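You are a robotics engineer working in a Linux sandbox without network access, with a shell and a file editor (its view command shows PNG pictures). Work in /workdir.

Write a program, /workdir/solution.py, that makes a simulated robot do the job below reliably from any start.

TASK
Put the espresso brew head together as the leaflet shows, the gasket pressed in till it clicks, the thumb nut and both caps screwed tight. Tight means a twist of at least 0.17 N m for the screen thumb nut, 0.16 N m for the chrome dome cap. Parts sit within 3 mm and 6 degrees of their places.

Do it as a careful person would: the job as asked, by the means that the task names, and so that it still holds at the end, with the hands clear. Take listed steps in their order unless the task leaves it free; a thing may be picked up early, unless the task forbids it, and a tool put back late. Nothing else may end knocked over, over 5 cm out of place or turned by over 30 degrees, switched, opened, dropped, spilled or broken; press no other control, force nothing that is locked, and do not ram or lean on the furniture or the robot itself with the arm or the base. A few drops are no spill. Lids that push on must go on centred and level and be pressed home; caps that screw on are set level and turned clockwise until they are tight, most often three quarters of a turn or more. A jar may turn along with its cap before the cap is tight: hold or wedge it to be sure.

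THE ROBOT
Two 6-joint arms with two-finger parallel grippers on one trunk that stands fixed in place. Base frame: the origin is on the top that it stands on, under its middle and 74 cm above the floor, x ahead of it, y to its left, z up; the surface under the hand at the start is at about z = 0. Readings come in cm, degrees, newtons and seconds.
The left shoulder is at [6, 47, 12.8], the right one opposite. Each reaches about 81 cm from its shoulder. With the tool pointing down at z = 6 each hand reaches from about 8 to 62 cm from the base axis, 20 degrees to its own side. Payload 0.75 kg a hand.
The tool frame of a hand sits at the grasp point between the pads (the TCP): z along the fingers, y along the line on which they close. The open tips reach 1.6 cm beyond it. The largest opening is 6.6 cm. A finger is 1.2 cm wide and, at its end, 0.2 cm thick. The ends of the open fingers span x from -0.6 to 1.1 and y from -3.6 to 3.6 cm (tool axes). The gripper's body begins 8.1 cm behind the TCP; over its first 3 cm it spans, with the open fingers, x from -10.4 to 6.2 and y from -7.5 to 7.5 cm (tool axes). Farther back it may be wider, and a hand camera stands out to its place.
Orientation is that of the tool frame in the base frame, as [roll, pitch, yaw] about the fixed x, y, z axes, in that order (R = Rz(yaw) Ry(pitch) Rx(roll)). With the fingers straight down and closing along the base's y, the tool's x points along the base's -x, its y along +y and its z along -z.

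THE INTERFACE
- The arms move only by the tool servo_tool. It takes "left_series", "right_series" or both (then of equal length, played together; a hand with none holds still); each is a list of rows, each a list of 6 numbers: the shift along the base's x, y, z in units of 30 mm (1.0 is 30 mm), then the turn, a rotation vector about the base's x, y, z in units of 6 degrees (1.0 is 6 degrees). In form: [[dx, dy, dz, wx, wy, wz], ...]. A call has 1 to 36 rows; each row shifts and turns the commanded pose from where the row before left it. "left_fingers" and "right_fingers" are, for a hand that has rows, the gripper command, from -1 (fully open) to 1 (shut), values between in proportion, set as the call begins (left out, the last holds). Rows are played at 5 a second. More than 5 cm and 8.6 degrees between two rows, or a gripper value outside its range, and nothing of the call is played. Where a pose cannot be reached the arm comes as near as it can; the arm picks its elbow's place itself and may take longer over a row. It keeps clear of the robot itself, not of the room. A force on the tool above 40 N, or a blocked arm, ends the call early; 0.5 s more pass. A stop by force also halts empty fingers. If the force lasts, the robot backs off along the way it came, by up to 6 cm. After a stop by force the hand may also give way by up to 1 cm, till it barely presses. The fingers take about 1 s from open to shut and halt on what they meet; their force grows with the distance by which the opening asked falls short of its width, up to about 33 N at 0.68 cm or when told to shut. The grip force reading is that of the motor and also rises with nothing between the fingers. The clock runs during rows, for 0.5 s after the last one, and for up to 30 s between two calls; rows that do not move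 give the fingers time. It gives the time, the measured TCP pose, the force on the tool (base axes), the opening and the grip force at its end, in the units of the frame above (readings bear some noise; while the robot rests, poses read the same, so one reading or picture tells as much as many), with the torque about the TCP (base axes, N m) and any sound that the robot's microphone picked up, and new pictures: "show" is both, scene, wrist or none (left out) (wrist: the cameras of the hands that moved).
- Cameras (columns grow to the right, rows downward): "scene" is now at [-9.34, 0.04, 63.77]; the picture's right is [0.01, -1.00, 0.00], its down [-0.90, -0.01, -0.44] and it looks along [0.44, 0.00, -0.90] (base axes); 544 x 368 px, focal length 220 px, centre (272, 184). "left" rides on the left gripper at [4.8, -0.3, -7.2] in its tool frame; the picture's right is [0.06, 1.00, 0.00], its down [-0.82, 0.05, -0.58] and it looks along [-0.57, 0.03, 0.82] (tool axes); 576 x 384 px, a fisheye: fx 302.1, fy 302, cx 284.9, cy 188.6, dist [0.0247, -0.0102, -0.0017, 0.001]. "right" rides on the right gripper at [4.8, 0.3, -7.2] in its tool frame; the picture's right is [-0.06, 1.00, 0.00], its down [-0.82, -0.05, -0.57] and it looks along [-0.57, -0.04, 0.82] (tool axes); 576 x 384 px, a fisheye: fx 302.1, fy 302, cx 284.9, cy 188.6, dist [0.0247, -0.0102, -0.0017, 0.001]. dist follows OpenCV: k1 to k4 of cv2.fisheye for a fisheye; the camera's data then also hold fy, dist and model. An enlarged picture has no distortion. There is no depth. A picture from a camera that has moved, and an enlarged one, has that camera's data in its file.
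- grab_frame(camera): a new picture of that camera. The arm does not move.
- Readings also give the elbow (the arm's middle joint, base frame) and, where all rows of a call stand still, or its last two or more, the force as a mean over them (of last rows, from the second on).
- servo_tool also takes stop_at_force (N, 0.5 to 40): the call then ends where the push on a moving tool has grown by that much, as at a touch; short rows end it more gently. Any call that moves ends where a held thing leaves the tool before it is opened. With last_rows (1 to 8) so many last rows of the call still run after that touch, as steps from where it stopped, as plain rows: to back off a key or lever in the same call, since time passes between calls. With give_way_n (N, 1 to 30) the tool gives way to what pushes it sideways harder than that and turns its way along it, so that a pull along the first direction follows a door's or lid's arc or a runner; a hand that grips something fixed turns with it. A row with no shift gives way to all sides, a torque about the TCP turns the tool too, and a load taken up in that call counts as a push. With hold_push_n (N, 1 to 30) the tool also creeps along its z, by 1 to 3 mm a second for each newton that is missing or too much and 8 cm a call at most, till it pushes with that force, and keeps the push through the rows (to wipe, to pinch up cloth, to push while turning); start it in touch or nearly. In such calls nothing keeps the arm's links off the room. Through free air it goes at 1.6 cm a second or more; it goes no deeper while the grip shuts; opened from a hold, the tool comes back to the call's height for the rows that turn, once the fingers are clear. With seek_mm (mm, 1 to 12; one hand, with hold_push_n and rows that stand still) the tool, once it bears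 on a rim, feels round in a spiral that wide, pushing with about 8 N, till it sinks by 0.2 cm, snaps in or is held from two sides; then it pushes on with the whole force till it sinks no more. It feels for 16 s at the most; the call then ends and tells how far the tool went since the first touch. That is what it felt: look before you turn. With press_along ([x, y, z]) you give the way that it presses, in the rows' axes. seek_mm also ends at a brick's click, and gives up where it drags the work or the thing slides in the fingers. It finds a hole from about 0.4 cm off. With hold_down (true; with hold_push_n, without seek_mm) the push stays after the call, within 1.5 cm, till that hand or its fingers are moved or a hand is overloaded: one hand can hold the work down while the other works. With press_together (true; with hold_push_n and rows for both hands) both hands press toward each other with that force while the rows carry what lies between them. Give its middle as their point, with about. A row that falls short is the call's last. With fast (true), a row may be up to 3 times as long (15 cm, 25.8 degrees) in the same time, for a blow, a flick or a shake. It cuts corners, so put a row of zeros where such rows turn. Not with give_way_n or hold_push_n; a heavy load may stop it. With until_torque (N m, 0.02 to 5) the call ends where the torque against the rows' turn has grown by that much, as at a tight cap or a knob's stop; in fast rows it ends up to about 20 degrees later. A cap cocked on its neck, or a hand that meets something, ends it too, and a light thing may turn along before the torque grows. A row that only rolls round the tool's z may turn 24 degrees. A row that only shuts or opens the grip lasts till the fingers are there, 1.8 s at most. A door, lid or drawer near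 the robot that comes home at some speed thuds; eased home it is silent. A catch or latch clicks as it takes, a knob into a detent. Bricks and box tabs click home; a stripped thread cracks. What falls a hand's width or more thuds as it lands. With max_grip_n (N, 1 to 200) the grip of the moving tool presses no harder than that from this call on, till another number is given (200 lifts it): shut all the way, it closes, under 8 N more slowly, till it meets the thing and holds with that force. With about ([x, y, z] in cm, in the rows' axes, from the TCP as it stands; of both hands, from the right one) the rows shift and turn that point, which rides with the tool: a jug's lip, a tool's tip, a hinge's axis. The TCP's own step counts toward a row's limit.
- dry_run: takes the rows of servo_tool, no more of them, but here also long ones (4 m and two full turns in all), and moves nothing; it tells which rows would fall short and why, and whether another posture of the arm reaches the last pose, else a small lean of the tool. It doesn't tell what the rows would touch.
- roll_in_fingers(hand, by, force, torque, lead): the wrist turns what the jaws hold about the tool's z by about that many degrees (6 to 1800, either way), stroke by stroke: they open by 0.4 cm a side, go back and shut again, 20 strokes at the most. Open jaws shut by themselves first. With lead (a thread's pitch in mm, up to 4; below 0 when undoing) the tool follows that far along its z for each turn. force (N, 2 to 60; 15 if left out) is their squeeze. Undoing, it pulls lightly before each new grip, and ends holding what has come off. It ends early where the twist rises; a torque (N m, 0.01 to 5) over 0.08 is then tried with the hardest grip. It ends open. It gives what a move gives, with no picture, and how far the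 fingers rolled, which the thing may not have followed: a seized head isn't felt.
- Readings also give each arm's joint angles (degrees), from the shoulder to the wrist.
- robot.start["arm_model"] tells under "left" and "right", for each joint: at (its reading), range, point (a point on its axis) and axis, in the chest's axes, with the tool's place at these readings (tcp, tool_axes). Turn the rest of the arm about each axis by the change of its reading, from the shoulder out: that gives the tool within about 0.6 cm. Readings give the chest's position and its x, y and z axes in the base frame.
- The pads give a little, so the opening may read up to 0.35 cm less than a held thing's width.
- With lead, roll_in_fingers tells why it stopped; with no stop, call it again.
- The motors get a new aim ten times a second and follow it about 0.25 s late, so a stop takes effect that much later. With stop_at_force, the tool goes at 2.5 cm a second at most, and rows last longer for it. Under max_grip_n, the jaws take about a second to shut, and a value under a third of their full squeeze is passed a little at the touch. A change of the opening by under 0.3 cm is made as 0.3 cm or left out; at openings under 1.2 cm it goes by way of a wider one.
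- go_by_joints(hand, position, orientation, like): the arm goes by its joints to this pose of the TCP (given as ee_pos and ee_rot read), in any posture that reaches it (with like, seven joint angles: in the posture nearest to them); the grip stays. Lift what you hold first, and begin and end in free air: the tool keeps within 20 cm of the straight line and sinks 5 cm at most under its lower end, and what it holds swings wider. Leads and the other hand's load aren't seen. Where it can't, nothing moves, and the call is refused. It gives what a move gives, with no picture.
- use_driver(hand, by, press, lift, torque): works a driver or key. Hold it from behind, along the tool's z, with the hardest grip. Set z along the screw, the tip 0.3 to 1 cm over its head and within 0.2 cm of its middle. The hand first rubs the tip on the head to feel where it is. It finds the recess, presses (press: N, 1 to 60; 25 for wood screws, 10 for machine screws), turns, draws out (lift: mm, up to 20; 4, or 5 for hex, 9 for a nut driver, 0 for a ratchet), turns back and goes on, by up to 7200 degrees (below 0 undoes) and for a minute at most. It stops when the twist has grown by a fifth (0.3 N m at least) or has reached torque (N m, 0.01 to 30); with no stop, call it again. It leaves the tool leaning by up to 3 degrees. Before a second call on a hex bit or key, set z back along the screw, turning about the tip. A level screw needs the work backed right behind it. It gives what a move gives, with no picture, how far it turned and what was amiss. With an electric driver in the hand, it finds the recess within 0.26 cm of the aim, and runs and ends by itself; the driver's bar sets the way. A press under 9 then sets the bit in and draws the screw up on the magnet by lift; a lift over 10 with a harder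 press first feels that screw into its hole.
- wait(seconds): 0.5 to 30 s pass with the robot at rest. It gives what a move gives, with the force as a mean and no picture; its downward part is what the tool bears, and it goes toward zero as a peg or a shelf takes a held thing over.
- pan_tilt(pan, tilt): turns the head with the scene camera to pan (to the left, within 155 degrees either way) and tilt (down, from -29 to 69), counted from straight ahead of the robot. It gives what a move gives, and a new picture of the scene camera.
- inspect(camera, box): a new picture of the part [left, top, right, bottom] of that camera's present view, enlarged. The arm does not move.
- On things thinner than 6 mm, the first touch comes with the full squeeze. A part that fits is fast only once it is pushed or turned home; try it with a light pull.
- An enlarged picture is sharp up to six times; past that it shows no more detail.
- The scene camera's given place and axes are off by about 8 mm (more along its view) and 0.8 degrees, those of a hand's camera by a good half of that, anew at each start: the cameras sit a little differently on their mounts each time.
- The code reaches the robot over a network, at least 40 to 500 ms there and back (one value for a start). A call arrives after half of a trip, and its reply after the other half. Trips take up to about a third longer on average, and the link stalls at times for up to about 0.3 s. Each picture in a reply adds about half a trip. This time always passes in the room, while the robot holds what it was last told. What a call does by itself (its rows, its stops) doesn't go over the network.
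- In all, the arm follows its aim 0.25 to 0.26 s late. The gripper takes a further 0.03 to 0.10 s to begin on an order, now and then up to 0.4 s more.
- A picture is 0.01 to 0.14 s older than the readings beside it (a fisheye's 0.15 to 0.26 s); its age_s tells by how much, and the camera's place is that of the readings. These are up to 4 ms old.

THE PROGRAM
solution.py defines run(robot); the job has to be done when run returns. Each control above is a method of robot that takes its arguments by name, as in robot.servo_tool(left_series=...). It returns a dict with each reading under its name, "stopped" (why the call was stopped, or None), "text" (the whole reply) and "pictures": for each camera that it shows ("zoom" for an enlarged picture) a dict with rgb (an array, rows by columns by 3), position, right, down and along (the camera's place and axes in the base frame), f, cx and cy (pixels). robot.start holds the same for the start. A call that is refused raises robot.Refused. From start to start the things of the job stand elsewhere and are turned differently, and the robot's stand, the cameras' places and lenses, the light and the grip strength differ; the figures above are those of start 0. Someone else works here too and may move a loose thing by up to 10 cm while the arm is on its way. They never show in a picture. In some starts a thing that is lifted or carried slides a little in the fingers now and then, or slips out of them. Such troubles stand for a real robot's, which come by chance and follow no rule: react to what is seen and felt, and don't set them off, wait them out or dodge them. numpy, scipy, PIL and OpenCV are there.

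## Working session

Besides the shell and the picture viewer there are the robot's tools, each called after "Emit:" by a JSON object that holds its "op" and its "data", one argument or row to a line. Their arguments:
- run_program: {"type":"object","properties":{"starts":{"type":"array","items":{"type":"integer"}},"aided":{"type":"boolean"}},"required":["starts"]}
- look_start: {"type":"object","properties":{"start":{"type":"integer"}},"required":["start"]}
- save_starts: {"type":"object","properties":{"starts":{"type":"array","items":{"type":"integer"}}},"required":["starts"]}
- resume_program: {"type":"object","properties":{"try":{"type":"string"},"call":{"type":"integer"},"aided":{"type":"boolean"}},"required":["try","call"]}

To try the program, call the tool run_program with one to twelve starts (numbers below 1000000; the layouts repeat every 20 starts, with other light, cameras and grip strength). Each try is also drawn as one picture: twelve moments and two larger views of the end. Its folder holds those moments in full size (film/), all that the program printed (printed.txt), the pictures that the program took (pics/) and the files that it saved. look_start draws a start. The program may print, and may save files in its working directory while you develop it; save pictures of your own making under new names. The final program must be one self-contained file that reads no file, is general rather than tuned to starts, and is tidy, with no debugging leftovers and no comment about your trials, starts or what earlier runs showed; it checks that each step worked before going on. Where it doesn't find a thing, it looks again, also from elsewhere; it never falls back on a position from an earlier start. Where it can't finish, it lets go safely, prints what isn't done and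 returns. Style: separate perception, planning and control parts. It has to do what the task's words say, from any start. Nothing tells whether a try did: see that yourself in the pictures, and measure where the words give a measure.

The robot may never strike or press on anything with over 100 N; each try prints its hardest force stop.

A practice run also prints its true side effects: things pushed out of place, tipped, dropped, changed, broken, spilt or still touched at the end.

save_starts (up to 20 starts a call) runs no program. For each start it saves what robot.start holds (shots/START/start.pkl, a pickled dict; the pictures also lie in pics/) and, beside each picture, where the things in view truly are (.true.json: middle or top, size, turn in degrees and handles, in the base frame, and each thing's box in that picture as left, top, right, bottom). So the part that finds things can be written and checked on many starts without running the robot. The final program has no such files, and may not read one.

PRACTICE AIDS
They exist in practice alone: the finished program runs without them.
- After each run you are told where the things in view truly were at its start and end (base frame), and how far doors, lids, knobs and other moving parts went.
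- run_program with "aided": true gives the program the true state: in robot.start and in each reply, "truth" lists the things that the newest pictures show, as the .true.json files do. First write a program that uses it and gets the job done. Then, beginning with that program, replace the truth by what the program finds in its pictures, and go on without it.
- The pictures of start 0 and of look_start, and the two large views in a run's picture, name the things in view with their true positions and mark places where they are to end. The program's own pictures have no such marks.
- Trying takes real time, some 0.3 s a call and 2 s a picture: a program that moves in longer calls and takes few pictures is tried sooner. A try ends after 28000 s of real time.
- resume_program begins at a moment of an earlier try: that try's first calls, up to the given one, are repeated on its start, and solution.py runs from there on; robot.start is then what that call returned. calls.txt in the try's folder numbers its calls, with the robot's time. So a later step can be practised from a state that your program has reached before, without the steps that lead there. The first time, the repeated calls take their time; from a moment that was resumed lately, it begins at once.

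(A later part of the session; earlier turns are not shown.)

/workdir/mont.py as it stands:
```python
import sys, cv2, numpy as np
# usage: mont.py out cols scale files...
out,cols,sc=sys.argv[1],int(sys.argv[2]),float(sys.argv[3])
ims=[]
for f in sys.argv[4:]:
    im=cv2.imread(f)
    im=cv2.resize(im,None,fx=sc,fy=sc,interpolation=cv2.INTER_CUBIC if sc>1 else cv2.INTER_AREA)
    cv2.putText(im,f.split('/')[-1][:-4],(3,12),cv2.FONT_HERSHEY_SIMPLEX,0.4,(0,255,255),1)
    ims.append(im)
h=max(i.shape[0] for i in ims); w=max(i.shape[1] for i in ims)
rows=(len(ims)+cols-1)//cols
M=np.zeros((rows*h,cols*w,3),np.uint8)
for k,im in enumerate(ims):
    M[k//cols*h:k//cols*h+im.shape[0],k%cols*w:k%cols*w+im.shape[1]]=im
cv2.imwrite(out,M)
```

View /workdir/tmp/a.png

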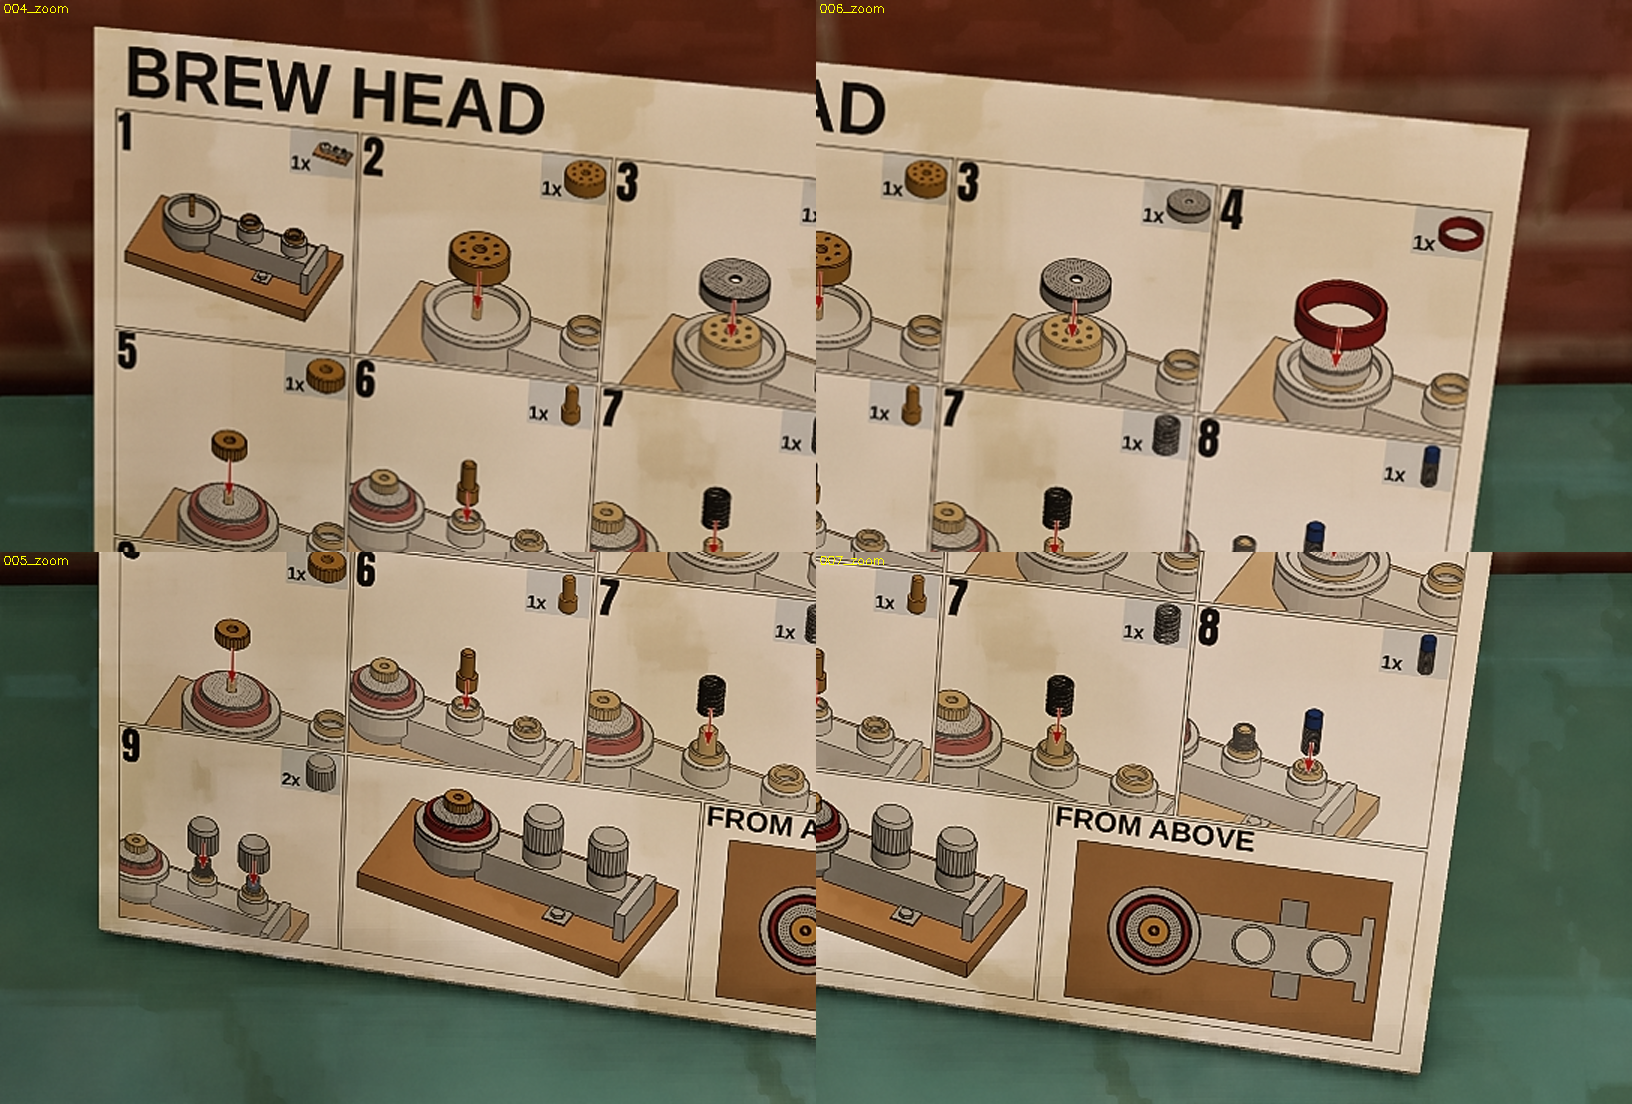

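View /workdir/tmp/b.png

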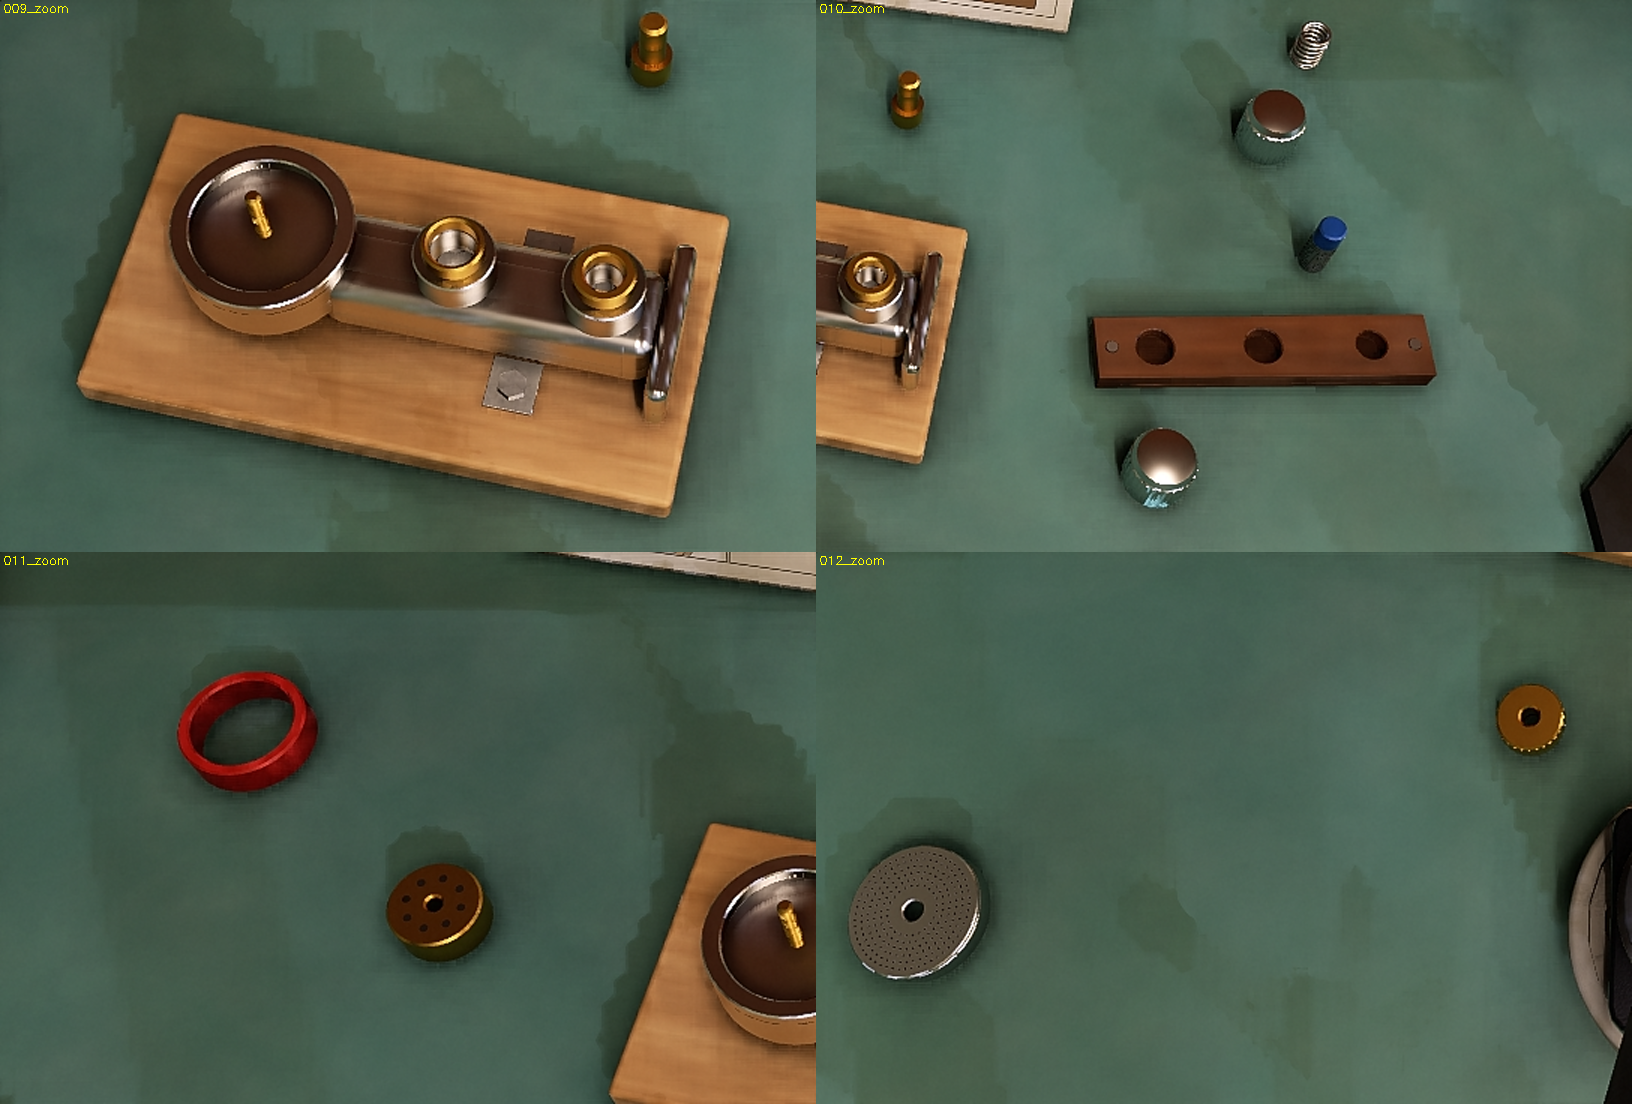

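```bash
cd /workdir; python3 - <<'EOF'
import pickle,cv2,numpy as np
ims=[]
for i in range(20):
    s=pickle.load(open(f'shots/{i}/start.pkl','rb'))
    im=s['pictures']['scene']['rgb'][:,:,::-1].copy()
    cv2.putText(im,str(i),(3,20),cv2.FONT_HERSHEY_SIMPLEX,0.7,(0,255,255),2)
    ims.append(cv2.resize(im,None,fx=0.75,fy=0.75,interpolation=cv2.INTER_AREA))
    p=s['pictures']['scene']
    print(i,s['left_ee_pos'],s['right_ee_pos'],s['head pan, tilt'],p['position'],p['f'],s['pictures']['left']['f'],s['pictures']['left']['cx'],s['chest position'], s['arm_model']['left']['point'][0])
M=np.vstack([np.hstack(ims[r*4:r*4+4]) for r in range(5)])
cv2.imwrite('tmp/a.png',M)
EOF
```

```text
0 [36.92, 19.48, 22.51] [27.97, -7.2, 25.11] [0.4, 63.9] [-9.340e+00  4.000e-02  6.377e+01] 220.5 302.1 284.9 [-0.01, -0.0, 12.81] [6.0, 47.0, -4.8]
1 [34.22, 8.56, 25.72] [35.22, -22.38, 22.64] [-5.0, 61.3] [-9.02 -0.61 64.08] 243.7 302.1 284.9 [-0.0, -0.0, 12.81] [6.0, 47.0, -4.8]
2 [32.08, 14.66, 22.55] [32.3, -14.22, 22.57] [-9.2, 64.0] [-9.43 -1.06 63.77] 249.0 302.1 284.9 [-0.02, 0.01, 12.81] [6.0, 47.0, -4.8]Traceback (most recent call last):
  File "<stdin>", line 9, in <module>
KeyError: 'head pan, tilt'
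```

View /workdir/tmp/a.png

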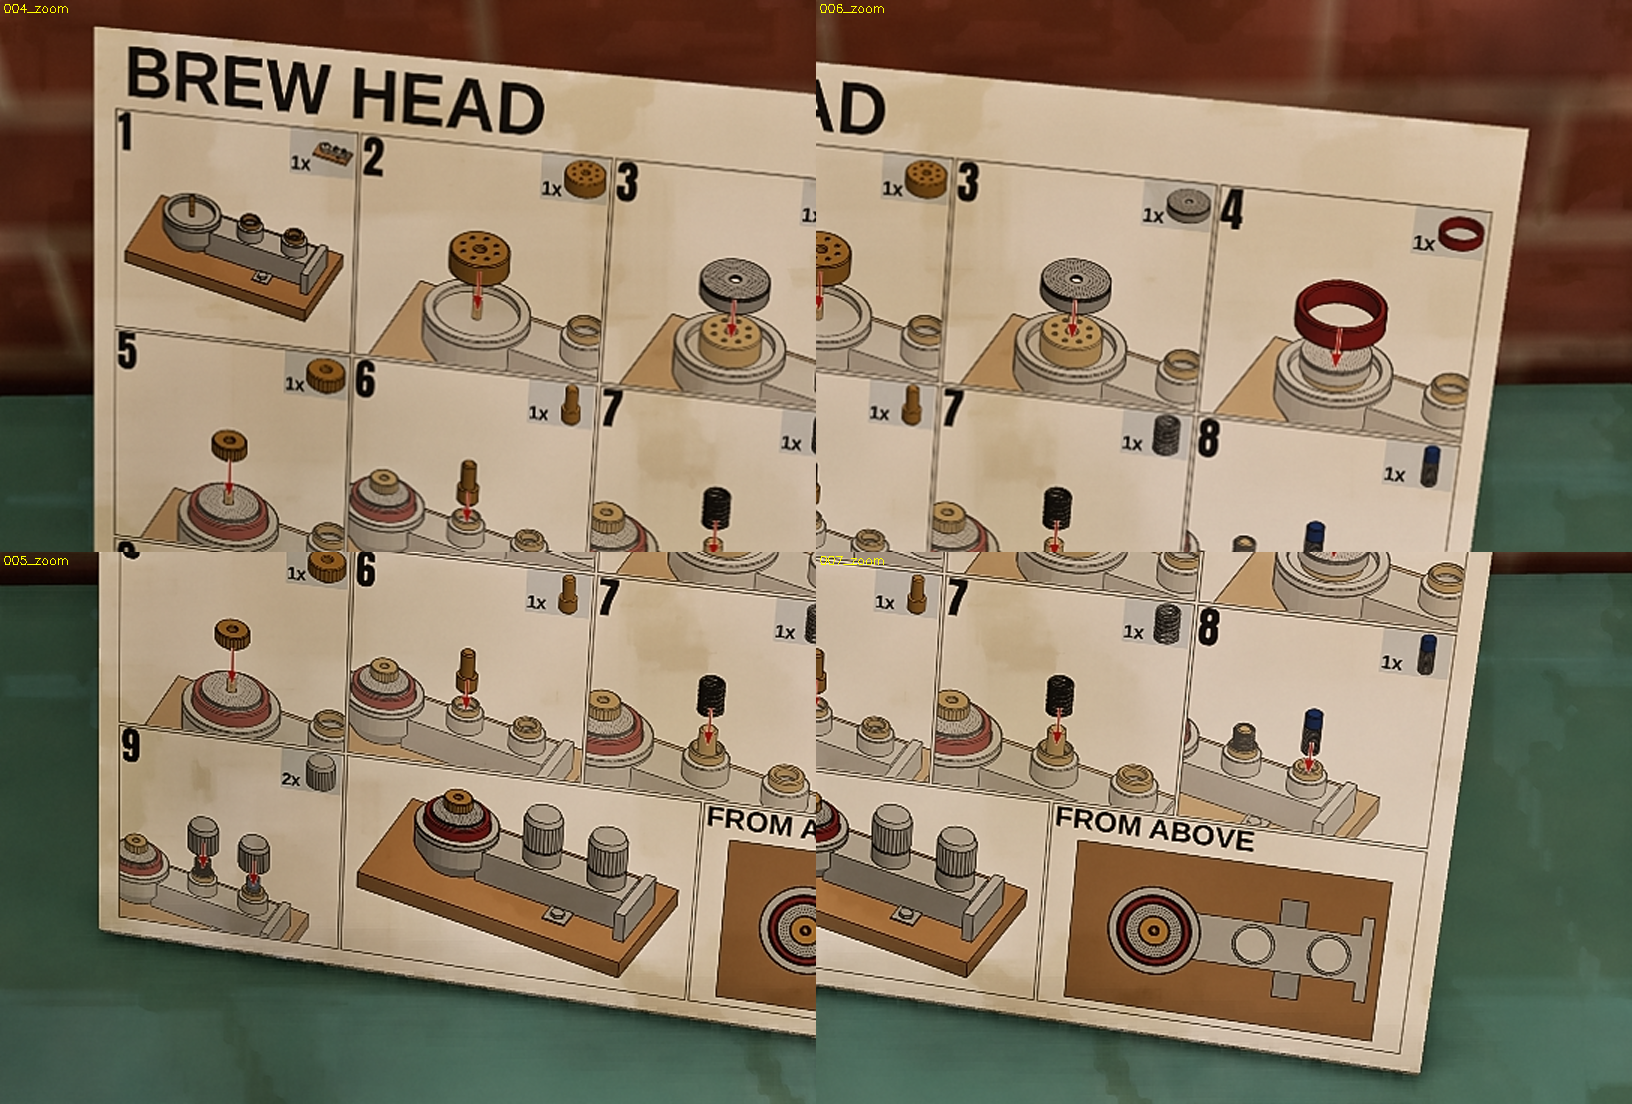

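```bash
cd /workdir; python3 - <<'EOF'
import pickle,cv2,numpy as np
ims=[]
for i in range(20):
    s=pickle.load(open(f'shots/{i}/start.pkl','rb'))
    im=s['pictures']['scene']['rgb'][:,:,::-1].copy()
    cv2.putText(im,str(i),(3,20),cv2.FONT_HERSHEY_SIMPLEX,0.7,(0,255,255),2)
    ims.append(cv2.resize(im,None,fx=0.75,fy=0.75,interpolation=cv2.INTER_AREA))
    p=s['pictures']['scene']
    print(i,s['left_ee_pos'],s['right_ee_pos'],s.get('head pan, tilt'),p['position'].tolist(),p['along'].tolist(),p['f'],s['pictures']['left']['f'],s['pictures']['left']['cx'],s['chest position'], s['arm_model']['left']['point'][0])
M=np.vstack([np.hstack(ims[r*4:r*4+4]) for r in range(5)])
cv2.imwrite('tmp/c.png',M)
print(pickle.load(open(f'shots/3/start.pkl','rb'))['text'])
EOF
```

```text
0 [36.92, 19.48, 22.51] [27.97, -7.2, 25.11] [0.4, 63.9] [-9.34, 0.04, 63.77] [0.4396, 0.0026, -0.8982] 220.5 302.1 284.9 [-0.01, -0.0, 12.81] [6.0, 47.0, -4.8]
1 [34.22, 8.56, 25.72] [35.22, -22.38, 22.64] [-5.0, 61.3] [-9.02, -0.61, 64.08] [0.4777, -0.0419, -0.8775] 243.7 302.1 284.9 [-0.0, -0.0, 12.81] [6.0, 47.0, -4.8]
2 [32.08, 14.66, 22.55] [32.3, -14.22, 22.57] [-9.2, 64.0] [-9.43, -1.06, 63.77] [0.4329, -0.0704, -0.8987] 249.0 302.1 284.9 [-0.02, 0.01, 12.81] [6.0, 47.0, -4.8]
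3 [32.69, 13.16, 22.54] [32.77, -13.14, 22.49] None [-113.25, 44.15, 112.99] [0.7907, -0.2609, -0.5538] 505.5 302.1 284.9 [0.01, 0.01, 12.78] [6.0, 47.0, -4.8]
4 [33.14, 11.95, 22.4] [34.07, -24.1, 22.53] None [-37.51, 43.22, 135.38] [0.4126, -0.2943, -0.862] 505.5 302.1 284.9 [-0.02, -0.01, 12.81] [6.0, 47.0, -4.8]
5 [31.2, 16.56, 22.58] [27.45, -8.94, 27.28] [-1.9, 52.6] [-7.92, -0.27, 65.23] [0.6067, -0.0203, -0.7947] 208.0 302.1 284.9 [-0.0, 0.01, 12.81] [6.0, 47.0, -4.8]
6 [33.42, 11.14, 22.51] [40.29, -27.0, 22.58] [-3.8, 60.6] [-8.91, -0.47, 64.17] [0.4903, -0.0326, -0.871] 254.7 302.1 284.9 [0.0, 0.03, 12.8] [6.0, 47.0, -4.8]
7 [31.12, 16.82, 29.4] [32.19, -14.4, 26.49] [-8.0, 51.6] [-7.88, -1.13, 65.38] [0.6156, -0.0866, -0.7833] 221.4 302.1 284.9 [-0.01, 0.01, 12.81] [6.0, 47.0, -4.8]
8 [33.83, 9.86, 22.5] [32.63, -13.34, 22.53] [-6.3, 63.0] [-9.24, -0.75, 63.88] [0.4519, -0.0501, -0.8907] 255.5 302.1 284.9 [-0.01, 0.0, 12.83] [6.0, 47.0, -4.8]
9 [34.03, 8.99, 22.48] [31.86, -15.06, 22.55] None [-60.06, 34.76, 113.62] [0.6381, -0.2437, -0.7304] 505.5 302.1 284.9 [0.02, 0.0, 12.79] [6.0, 47.0, -4.8]
10 [32.36, 13.98, 22.52] [31.76, -15.28, 22.6] None [-37.89, 42.86, 151.57] [0.4015, -0.2049, -0.8926] 505.5 302.1 284.9 [0.0, -0.01, 12.8] [6.0, 47.0, -4.8]
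11 [33.61, 10.6, 22.51] [31.96, -14.98, 27.22] None [-76.44, 31.43, 97.16] [0.716, -0.2689, -0.6443] 505.5 302.1 284.9 [-0.02, 0.0, 12.8] [6.0, 47.0, -4.8]
12 [32.25, 14.32, 22.54] [36.7, -19.86, 22.56] [7.3, 68.8] [-10.08, 0.76, 63.24] [0.3595, 0.0458, -0.932] 248.2 302.1 284.9 [-0.0, -0.0, 12.79] [6.0, 47.0, -4.8]
13 [39.56, 46.97, 20.35] [29.51, -29.66, 34.2] None [-78.81, 52.53, 77.58] [0.708, -0.498, -0.5007] 505.5 302.1 284.9 [0.01, 0.0, 12.82] [6.0, 47.0, -4.8]
14 [33.53, 10.96, 25.14] [32.41, -13.91, 22.58] None [-146.6, -32.35, 101.18] [0.884, 0.1464, -0.444] 505.5 302.1 284.9 [-0.0, -0.01, 12.8] [6.0, 47.0, -4.8]
15 [36.76, 19.67, 22.59] [31.43, -16.08, 25.93] [-13.9, 60.8] [-9.12, -1.69, 64.15] [0.4741, -0.1174, -0.8726] 212.7 302.1 284.9 [-0.01, -0.01, 12.81] [6.0, 47.0, -4.8]
16 [34.34, 7.87, 22.46] [40.35, -27.78, 22.58] None [-73.76, 30.77, 101.37] [0.7208, -0.2716, -0.6378] 505.5 302.1 284.9 [0.01, 0.0, 12.82] [6.0, 47.0, -4.8]
17 [31.65, 15.57, 22.57] [34.0, -9.31, 22.48] None [-92.79, 62.97, 90.97] [0.7554, -0.3981, -0.5206] 505.5 302.1 284.9 [-0.02, -0.01, 12.78] [6.0, 47.0, -4.8]
18 [33.51, 24.9, 22.6] [34.85, -5.58, 22.4] [13.6, 55.4] [-8.46, 1.83, 64.84] [0.5513, 0.1334, -0.8236] 225.6 302.1 284.9 [0.0, 0.01, 12.8] [6.0, 47.0, -4.8]
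19 [33.01, 12.34, 22.52] [34.07, -9.14, 22.47] [0.1, 59.0] [-8.68, 0.02, 64.38] [0.5155, 0.0007, -0.8569] 270.2 302.1 284.9 [-0.01, 0.0, 12.8] [6.0, 47.0, -4.8]
time_s: 0.0
left_ee_pos: [32.69, 13.16, 22.54]
left_ee_rot: [179.3, -0.5, 179.6]
left_contact_force: [1.0, -0.3, 0.1]
left_torque: [0.0, 0.03, 0.0]
left_finger_gap: 6.6
left_gripper_force: 0.1
left_joint angles: [51.7, 15.0, 0.0, 70.7, 0.0, 95.2, 51.3]
left_elbow: [14.4, 36.4, 40.3]
right_ee_pos: [32.77, -13.14, 22.49]
right_ee_rot: [-179.3, -0.6, -179.8]
right_contact_force: [0.0, 0.3, -0.5]
right_torque: [-0.02, -0.03, -0.02]
right_finger_gap: 6.6
right_gripper_force: 0.1
right_joint angles: [51.7, 15.1, 0.0, 70.6, 0.1, 95.3, 51.4]
right_elbow: [14.4, -36.37, 40.19]
chest position: [0.01, 0.01, 12.78]
chest axes: [[1.0, -0.0004, 0.0], [0.0004, 1.0, 0.0], [0.0, 0.0, 1.0]]
```

View /workdir/tmp/c.png

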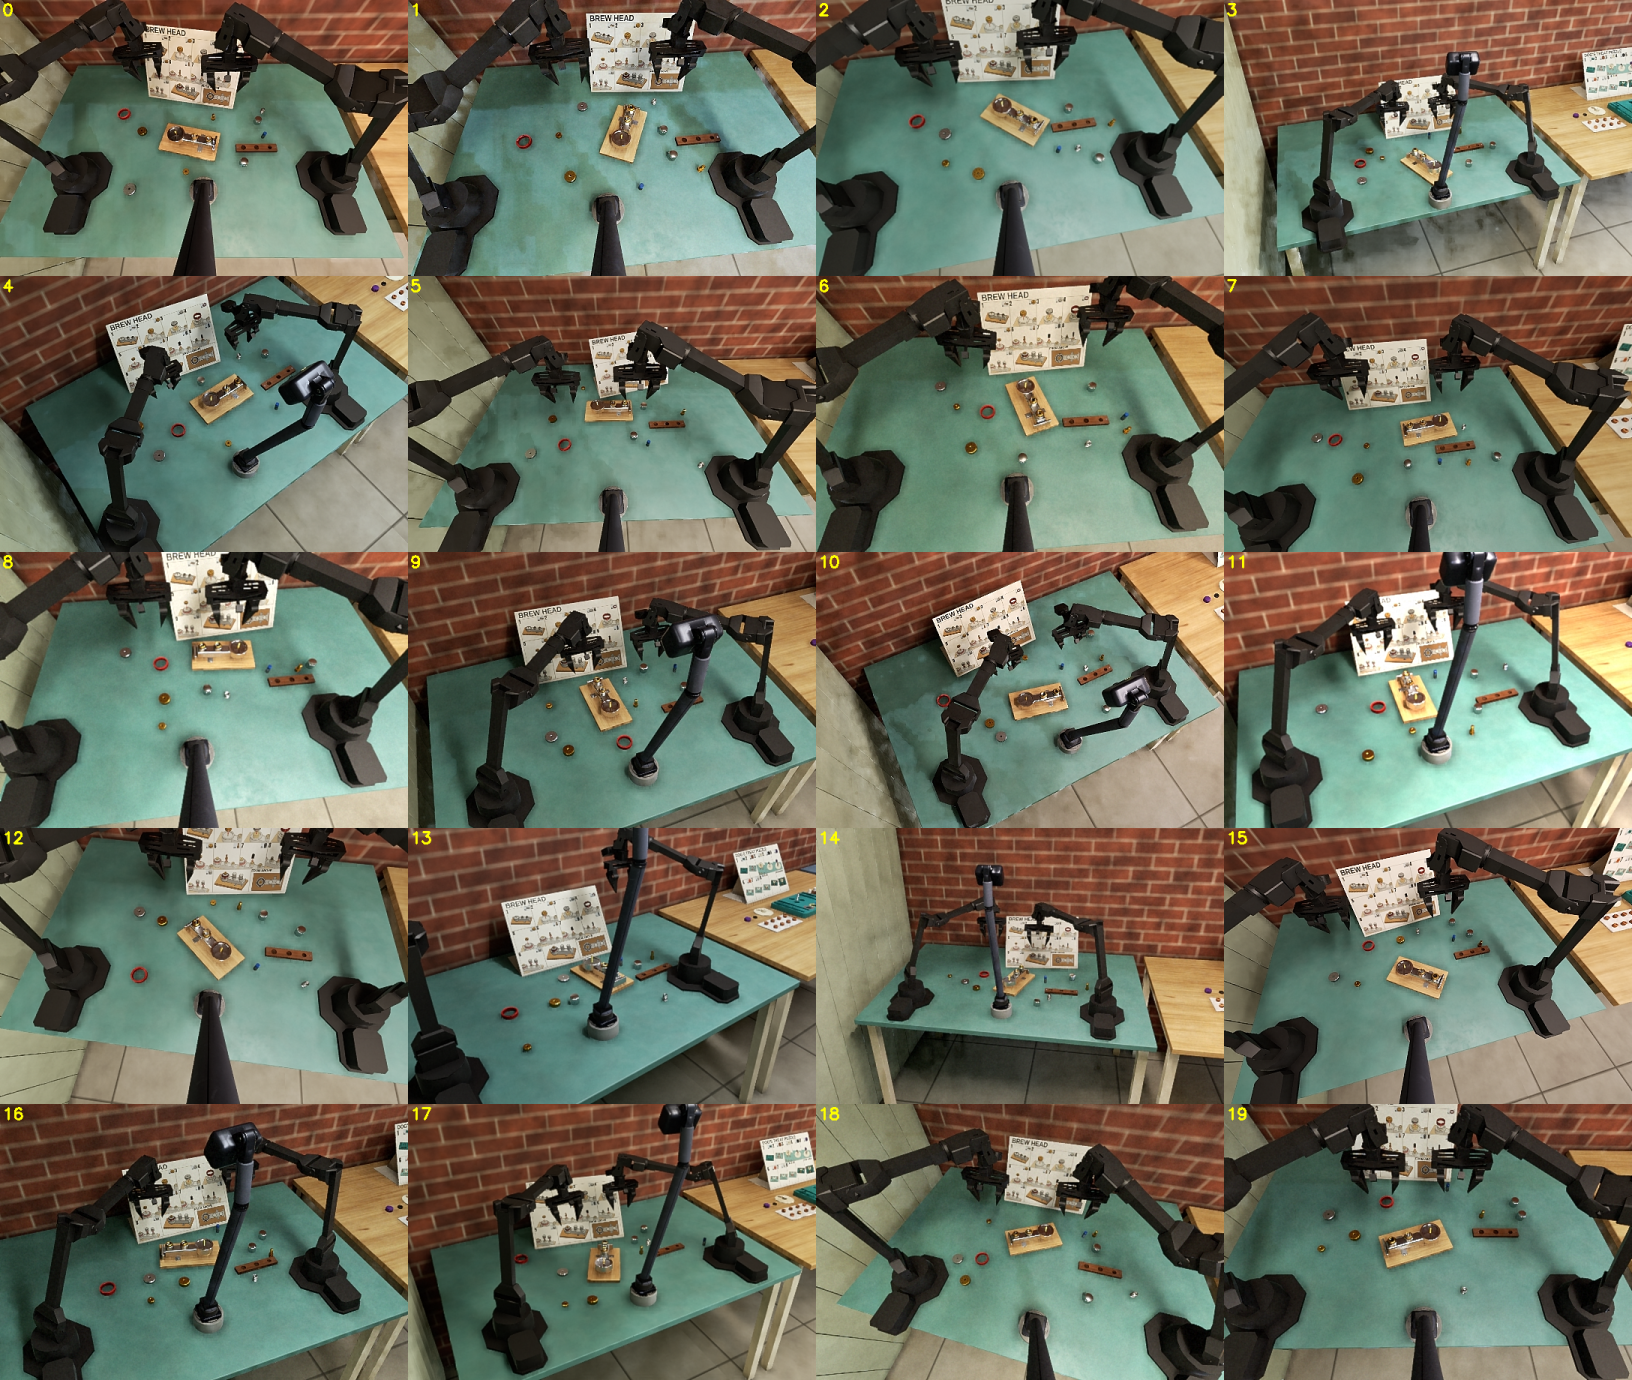

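```bash
cd /workdir; cat > dev.py <<'EOF'
import numpy as np, pickle, time, os
from scipy.spatial.transform import Rotation as Rot
def rpy(r): return Rot.from_euler('xyz',r,degrees=True).as_matrix()
def down(yaw,pitch=0,roll=0):
    """tool pointing down; yaw 0 = camera looks along +x"""
    return Rot.from_euler('z',yaw,degrees=True).as_matrix()@Rot.from_euler('y',pitch,degrees=True).as_matrix()@Rot.from_euler('x',roll,degrees=True).as_matrix()@np.diag([-1.,1,-1])
class D:
    def __init__(s,robot):
        s.r=robot; s.last=robot.start; s.log=[]
    def pose(s,h): return np.array(s.last[h+'_ee_pos']), rpy(s.last[h+'_ee_rot'])
    def call(s,name,tag='',**k):
        t=time.time()
        r=getattr(s.r,name)(**k)
        if 'left_ee_pos' in r: s.last=r
        s.log.append(dict(name=name,tag=tag,args=k,reply=r,state={a:b for a,b in s.last.items() if a!='pictures'},real=time.time()-t))
        return r
    def rows(s,h,dp,dr=(0,0,0),n=None,hold=0,step=2.5):
        dp=np.array(dp,float); dr=np.array(dr,float)
        if n is None: n=int(max(1,np.ceil(np.linalg.norm(dp)/step),np.ceil(np.linalg.norm(dr)/7)))
        return [list(dp/3/n)+list(dr/6/n)]*n+[[0]*6]*hold
    def rel(s,h,dp,dr=(0,0,0),n=None,hold=0,tag='',step=2.5,**k):
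        R=s.rows(h,dp,dr,n,hold,step)
        while R:
            r=s.call('servo_tool',tag=tag,**{h+'_series':R[:36]},**k); R=R[36:]
        return r
    def go(s,h,p,R,hold=2,**k):
        p0,R0=s.pose(h)
        return s.rel(h,np.array(p)-p0,Rot.from_matrix(R@R0.T).as_rotvec(degrees=True),hold=hold,**k)
    def brief(s,h,tag=''):
        l=s.last
        print(tag,l['time_s'],l[h+'_ee_pos'],l[h+'_ee_rot'],'F',l[h+'_contact_force'],'T',l[h+'_torque'],'gap',l[h+'_finger_gap'],l[h+'_gripper_force'],l['stopped'] or '')
    def save(s,name='log.pkl'):
        pickle.dump(s.log,open(name,'wb'))
EOF
cat > solution.py <<'EOF'
import sys,os
sys.path.insert(0,'/workdir')
print(os.getcwd(),os.listdir('.'))
from dev import *
def run(robot):
    d=D(robot)
    d.go('right',[25,-42,25],down(0))
    d.go('left',[22,14,16],down(-60)); d.brief('left','go')
    for i in range(3):
        d.rel('left',[0,0,0],n=2); d.brief('left','zero')
    for ax in range(3):
        for sg in (1,-1):
            for i in range(5):
                v=np.zeros(3); v[ax]=sg*0.1
                d.rel('left',v,n=1,hold=1); d.brief('left',f'{ax}{sg:+}')
    r=d.call('grab_frame',camera='left')
    print(r['text'])
    r=d.call('inspect',camera='left',box=[142,0,430,192])
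    print(r['text'], {k:v for k,v in r['pictures']['zoom'].items() if k!='rgb'}, r['pictures']['zoom']['rgb'].shape)
    r=d.call('inspect',camera='left',box=[0,0,576,384])
    print(r['text'], {k:v for k,v in r['pictures']['zoom'].items() if k!='rgb'}, r['pictures']['zoom']['rgb'].shape)
    d.rel('left',[0,0,0],n=8,left_fingers=1)
    r=d.call('grab_frame',camera='left')
    r=d.call('inspect',camera='left',box=[237,130,333,226])
    print(r['text'], {k:v for k,v in r['pictures']['zoom'].items() if k!='rgb'}, r['pictures']['zoom']['rgb'].shape)
    print([(l['name'],round(l['real'],2)) for l in d.log])
    d.save()
EOF
```

```text
(no output)
```

Emit:
{"op": "run_program", "data": {
  "starts": [0],
  "aided": true
}}

```text
start 0: the program ran to its end; ended at 49 s after 41 calls; force stops 0; side effects: none; picture: runs/005_start0/film.png
truly, at the start (base frame, cm): brew head body middle [20.9, 5.8, 4.1], turned -103.0 degrees; brass diffuser middle [26.0, 27.3, 0.8], turned -55.0 degrees; shower screen middle [1.2, 27.9, 0.6], turned -77.0 degrees; brass valve pin middle [32.6, -4.3, 2.0], turned 72.0 degrees; valve spring middle [36.5, -27.5, 1.2], turned 90.0 degrees; blue jet filter middle [23.2, -25.7, 2.0], turned 155.0 degrees; group gasket middle [35.5, 37.5, 0.8], turned -24.0 degrees; screen thumb nut middle [7.7, 6.9, 0.7], turned 90.0 degrees; chrome dome cap middle [30.9, -24.3, 1.7], turned -39.0 degrees; chrome dome cap middle [11.4, -16.0, 1.7], turned 17.0 degrees; leaflet middle [51.6, 5.0, 13.3], turned -101.0 degrees
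truly, at the end (base frame, cm): brew head body middle [20.9, 5.8, 4.1], turned -103.0 degrees; brass diffuser middle [26.0, 27.3, 0.8], turned -55.0 degrees; shower screen middle [1.2, 27.9, 0.6], turned -77.0 degrees; brass valve pin middle [32.6, -4.3, 2.0], turned 72.0 degrees; valve spring middle [36.5, -27.5, 1.2], turned 90.0 degrees; blue jet filter middle [23.2, -25.7, 2.0], turned 155.0 degrees; group gasket middle [35.5, 37.5, 0.8], turned -24.0 degrees; screen thumb nut middle [7.7, 6.9, 0.7], turned 90.0 degrees; chrome dome cap middle [30.9, -24.3, 1.7], turned -39.0 degrees; chrome dome cap middle [11.4, -16.0, 1.7], turned 17.0 degrees; leaflet middle [51.6, 5.0, 13.3], turned -101.0 degrees
14.29, 16.35] [-179.5, -0.6, 120.0] F [-1.2, 0.7, -0.9] T [-0.1, -0.03, 0.0] gap 6.6 0.1 
2+1 38.4 [21.95, 14.29, 16.38] [-179.5, -0.6, 120.0] F [-0.3, 1.4, -1.7] T [-0.09, -0.06, 0.01] gap 6.6 0.0 
2-1 39.6 [21.95, 14.28, 16.4] [-179.5, -0.6, 120.0] F [-0.5, 1.0, -1.7] T [-0.03, -0.01, 0.0] gap 6.6 0.1 
2-1 40.7 [21.93, 14.26, 16.42] [-179.5, -0.6, 120.0] F [0.1, 1.9, -0.6] T [0.0, 0.03, -0.02] gap 6.6 0.1 
2-1 41.9 [21.93, 14.25, 16.43] [-179.5, -0.6, 120.0] F [0.1, -0.3, -0.6] T [0.1, 0.01, -0.02] gap 6.6 0.1 
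2-1 43.0 [21.96, 14.21, 16.42] [-179.4, -0.4, 120.0] F [0.1, 0.2, 0.1] T [0.1, 0.01, -0.01] gap 6.6 0.0 
2-1 44.1 [21.98, 14.16, 16.41] [-179.4, -0.3, 120.0] F [0.0, -0.4, 1.1] T [0.1, 0.03, 0.0] gap 6.6 0.0 
taken
1.60 times; it has an f, cx and cy of its own {'position': array([19.44, 18.14, 23.6 ]), 'right': array([ 0.8343,  0.5512, -0.012 ]), 'down': array([ 0.4587, -0.6818,  0.5699]), 'along': array([ 0.306 , -0.4809, -0.8216]), 'f': 482.7, 'cx': 285.1, 'cy': 473.8, 'age_s': 0.185} (576, 576, 3)
0.44 times; it has an f, cx and cy of its own {'position': array([19.44, 18.14, 23.59]), 'right': array([ 0.8343,  0.5512, -0.012 ]), 'down': array([ 0.4586, -0.6818,  0.5699]), 'along': array([ 0.306 , -0.4809, -0.8216]), 'f': 134.3, 'cx': 287.8, 'cy': 287.8, 'age_s': 0.183} (576, 576, 3)
5.89 times; it has an f, cx and cy of its own {'position': array([19.41, 18.03, 23.54]), 'right': array([ 0.8336,  0.5523, -0.0086]), 'down': array([ 0.4562, -0.6795,  0.5746]), 'along': array([ 0.3114, -0.4829, -0.8185]), 'f': 1778.3, 'cx': 287.4, 'cy': 352.2, 'age_s': 0.194} (576, 576, 3)
[('servo_tool', 2.26), ('servo_tool', 1.85), ('servo_tool', 0.85), ('servo_tool', 0.86), ('servo_tool', 0.84), ('servo_tool', 0.89), ('servo_tool', 0.87), ('servo_tool', 0.85), ('servo_tool', 0.71), ('servo_tool', 0.75), ('servo_tool', 0.86), ('servo_tool', 0.82), ('servo_tool', 0.92), ('servo_tool', 0.77), ('servo_tool', 0.78), ('servo_tool', 0.77), ('servo_tool', 0.81), ('servo_tool', 0.95), ('servo_tool', 0.79), ('servo_tool', 0.77), ('servo_tool', 0.78), ('servo_tool', 0.75), ('servo_tool', 0.83), ('servo_tool', 0.74), ('servo_tool', 0.73), ('servo_tool', 0.84), ('servo_tool', 0.84), ('servo_tool', 0.95), ('servo_tool', 0.81), ('servo_tool', 0.76), ('servo_tool', 0.74), ('servo_tool', 0.68), ('servo_tool',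 0.91), ('servo_tool', 0.78), ('servo_tool', 0.76), ('grab_frame', 1.13), ('inspect', 0.81), ('inspect', 0.84), ('servo_tool', 1.88), ('grab_frame', 0.9), ('inspect', 0.8)]
```

```bash
cd /workdir; cut -c1-170 runs/005_start0/printed.txt | head -42; ls runs/005_start0 runs/005_start0/pics; cd runs/005_start0/pics;  python3 /workdir/mont.py /workdir/tmp/a.png 3 1 $(ls *.png | tail -5)
```

```text
/workdir/runs/005_start0 ['.link', 'solution.py', 'printed.txt', 'pics']
go 6.8 [21.93, 14.02, 15.85] [-179.6, -1.0, 120.2] F [2.2, -4.6, 0.8] T [0.05, 0.09, 0.04] gap 6.6 0.0 
zero 7.9 [21.92, 14.03, 15.85] [-179.6, -1.0, 120.2] F [0.9, -3.7, 0.2] T [0.08, 0.1, 0.01] gap 6.6 0.0 
zero 9.1 [21.92, 14.04, 15.85] [-179.6, -0.9, 120.2] F [2.7, -3.6, 0.4] T [0.07, 0.09, 0.01] gap 6.6 0.0 
zero 10.2 [21.91, 14.04, 15.86] [-179.6, -0.9, 120.2] F [1.5, -3.0, -1.2] T [0.06, 0.03, 0.01] gap 6.6 0.0 
0+1 11.3 [21.91, 14.05, 15.87] [-179.6, -0.9, 120.1] F [0.7, -2.4, -0.1] T [0.04, 0.09, 0.02] gap 6.6 0.2 
0+1 12.4 [21.95, 14.07, 15.88] [-179.6, -0.9, 120.1] F [-0.2, -2.4, 0.3] T [0.11, 0.08, -0.01] gap 6.6 0.0 
0+1 13.6 [22.04, 14.11, 15.89] [-179.6, -0.9, 120.0] F [-0.1, -0.9, -0.3] T [0.0, 0.01, 0.05] gap 6.6 0.1 
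0+1 14.7 [22.11, 14.14, 15.93] [-179.5, -0.8, 120.0] F [0.6, 0.6, -1.9] T [-0.07, -0.04, 0.01] gap 6.6 0.0 
0+1 15.8 [22.2, 14.14, 15.94] [-179.5, -0.8, 119.9] F [-0.4, 1.4, -1.5] T [-0.01, -0.06, -0.06] gap 6.6 0.1 
0-1 17.0 [22.21, 14.13, 15.96] [-179.5, -0.7, 120.0] F [-0.5, -0.6, -0.8] T [-0.06, -0.08, 0.03] gap 6.6 0.0 
0-1 18.1 [22.21, 14.13, 15.98] [-179.5, -0.7, 120.0] F [1.0, -1.0, -0.5] T [-0.06, -0.02, -0.02] gap 6.6 0.1 
0-1 19.2 [22.18, 14.11, 15.99] [-179.5, -0.7, 120.0] F [0.8, -1.5, -0.2] T [-0.04, -0.08, -0.03] gap 6.6 0.1 
0-1 20.4 [22.16, 14.12, 16.03] [-179.5, -0.7, 120.0] F [0.4, -0.7, -1.4] T [-0.07, -0.1, 0.02] gap 6.6 0.1 
0-1 21.5 [22.03, 14.05, 16.02] [-179.5, -0.7, 120.0] F [1.3, -2.1, -0.1] T [-0.08, -0.01, -0.05] gap 6.6 0.1 
1+1 22.6 [21.98, 14.1, 15.96] [-179.5, -0.8, 120.0] F [2.0, -3.4, 1.5] T [0.08, 0.0, -0.06] gap 6.6 0.0 
1+1 23.7 [21.96, 14.17, 15.91] [-179.5, -0.9, 120.0] F [1.9, -4.4, 0.5] T [0.14, 0.03, 0.02] gap 6.6 0.1 
1+1 24.8 [22.0, 14.21, 15.9] [-179.5, -0.9, 120.0] F [1.8, -3.3, 0.9] T [0.07, 0.04, -0.01] gap 6.6 0.0 
1+1 26.0 [22.02, 14.36, 15.9] [-179.5, -1.0, 120.0] F [1.6, -2.8, 0.4] T [-0.02, 0.0, -0.02] gap 6.6 0.0 
1+1 27.1 [22.0, 14.44, 16.01] [-179.5, -0.8, 120.0] F [2.4, -3.3, 0.4] T [0.02, -0.01, 0.0] gap 6.6 0.0 
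1-1 28.2 [21.99, 14.46, 16.01] [-179.5, -0.8, 120.0] F [1.8, -2.2, 0.3] T [0.05, -0.02, 0.0] gap 6.6 0.0 
1-1 29.3 [21.99, 14.46, 16.02] [-179.5, -0.8, 120.0] F [0.2, -0.4, -0.3] T [-0.05, -0.02, 0.03] gap 6.6 0.2 
1-1 30.5 [21.99, 14.45, 16.04] [-179.5, -0.8, 120.0] F [0.3, -0.7, -1.0] T [-0.06, 0.02, -0.02] gap 6.6 0.2 
1-1 31.6 [21.96, 14.4, 16.07] [-179.5, -0.8, 120.0] F [0.1, 0.8, -0.8] T [0.02, 0.0, -0.03] gap 6.6 0.1 
1-1 32.8 [21.96, 14.38, 16.09] [-179.5, -0.7, 120.0] F [-1.1, 1.1, -1.3] T [0.0, 0.0, 0.0] gap 6.6 0.0 
2+1 33.9 [21.95, 14.34, 16.14] [-179.5, -0.6, 120.0] F [-0.6, 1.2, -1.0] T [-0.06, -0.08, 0.02] gap 6.6 0.1 
2+1 35.0 [21.96, 14.26, 16.22] [-179.5, -0.5, 120.0] F [-1.2, 2.0, -1.9] T [-0.09, -0.1, -0.02] gap 6.6 0.1 
2+1 36.2 [21.93, 14.32, 16.26] [-179.5, -0.6, 120.0] F [-0.2, 2.2, -2.2] T [-0.08, -0.05, 0.0] gap 6.6 0.0 
2+1 37.3 [21.95, 14.29, 16.35] [-179.5, -0.6, 120.0] F [-1.2, 0.7, -0.9] T [-0.1, -0.03, 0.0] gap 6.6 0.1 
2+1 38.4 [21.95, 14.29, 16.38] [-179.5, -0.6, 120.0] F [-0.3, 1.4, -1.7] T [-0.09, -0.06, 0.01] gap 6.6 0.0 
2-1 39.6 [21.95, 14.28, 16.4] [-179.5, -0.6, 120.0] F [-0.5, 1.0, -1.7] T [-0.03, -0.01, 0.0] gap 6.6 0.1 
2-1 40.7 [21.93, 14.26, 16.42] [-179.5, -0.6, 120.0] F [0.1, 1.9, -0.6] T [0.0, 0.03, -0.02] gap 6.6 0.1 
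2-1 41.9 [21.93, 14.25, 16.43] [-179.5, -0.6, 120.0] F [0.1, -0.3, -0.6] T [0.1, 0.01, -0.02] gap 6.6 0.1 
2-1 43.0 [21.96, 14.21, 16.42] [-179.4, -0.4, 120.0] F [0.1, 0.2, 0.1] T [0.1, 0.01, -0.01] gap 6.6 0.0 
2-1 44.1 [21.98, 14.16, 16.41] [-179.4, -0.3, 120.0] F [0.0, -0.4, 1.1] T [0.1, 0.03, 0.0] gap 6.6 0.0 
taken
1.60 times; it has an f, cx and cy of its own {'position': array([19.44, 18.14, 23.6 ]), 'right': array([ 0.8343,  0.5512, -0.012 ]), 'down': array([ 0.4587, -0.6818,  0.
0.44 times; it has an f, cx and cy of its own {'position': array([19.44, 18.14, 23.59]), 'right': array([ 0.8343,  0.5512, -0.012 ]), 'down': array([ 0.4586, -0.6818,  0.
5.89 times; it has an f, cx and cy of its own {'position': array([19.41, 18.03, 23.54]), 'right': array([ 0.8336,  0.5523, -0.0086]), 'down': array([ 0.4562, -0.6795,  0.
[('servo_tool', 2.26), ('servo_tool', 1.85), ('servo_tool', 0.85), ('servo_tool', 0.86), ('servo_tool', 0.84), ('servo_tool', 0.89), ('servo_tool', 0.87), ('servo_tool', 
runs/005_start0:
calls.txt
film
film.png
log.pkl
pics
printed.txt
solution.py

runs/005_start0/pics:
000_left.json
000_left.png
000_right.json
000_right.png
000_scene.json
000_scene.png
043_left.json
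043_left.png
044_zoom.json
044_zoom.png
045_zoom.json
045_zoom.png
048_left.json
048_left.png
049_zoom.json
049_zoom.png
```

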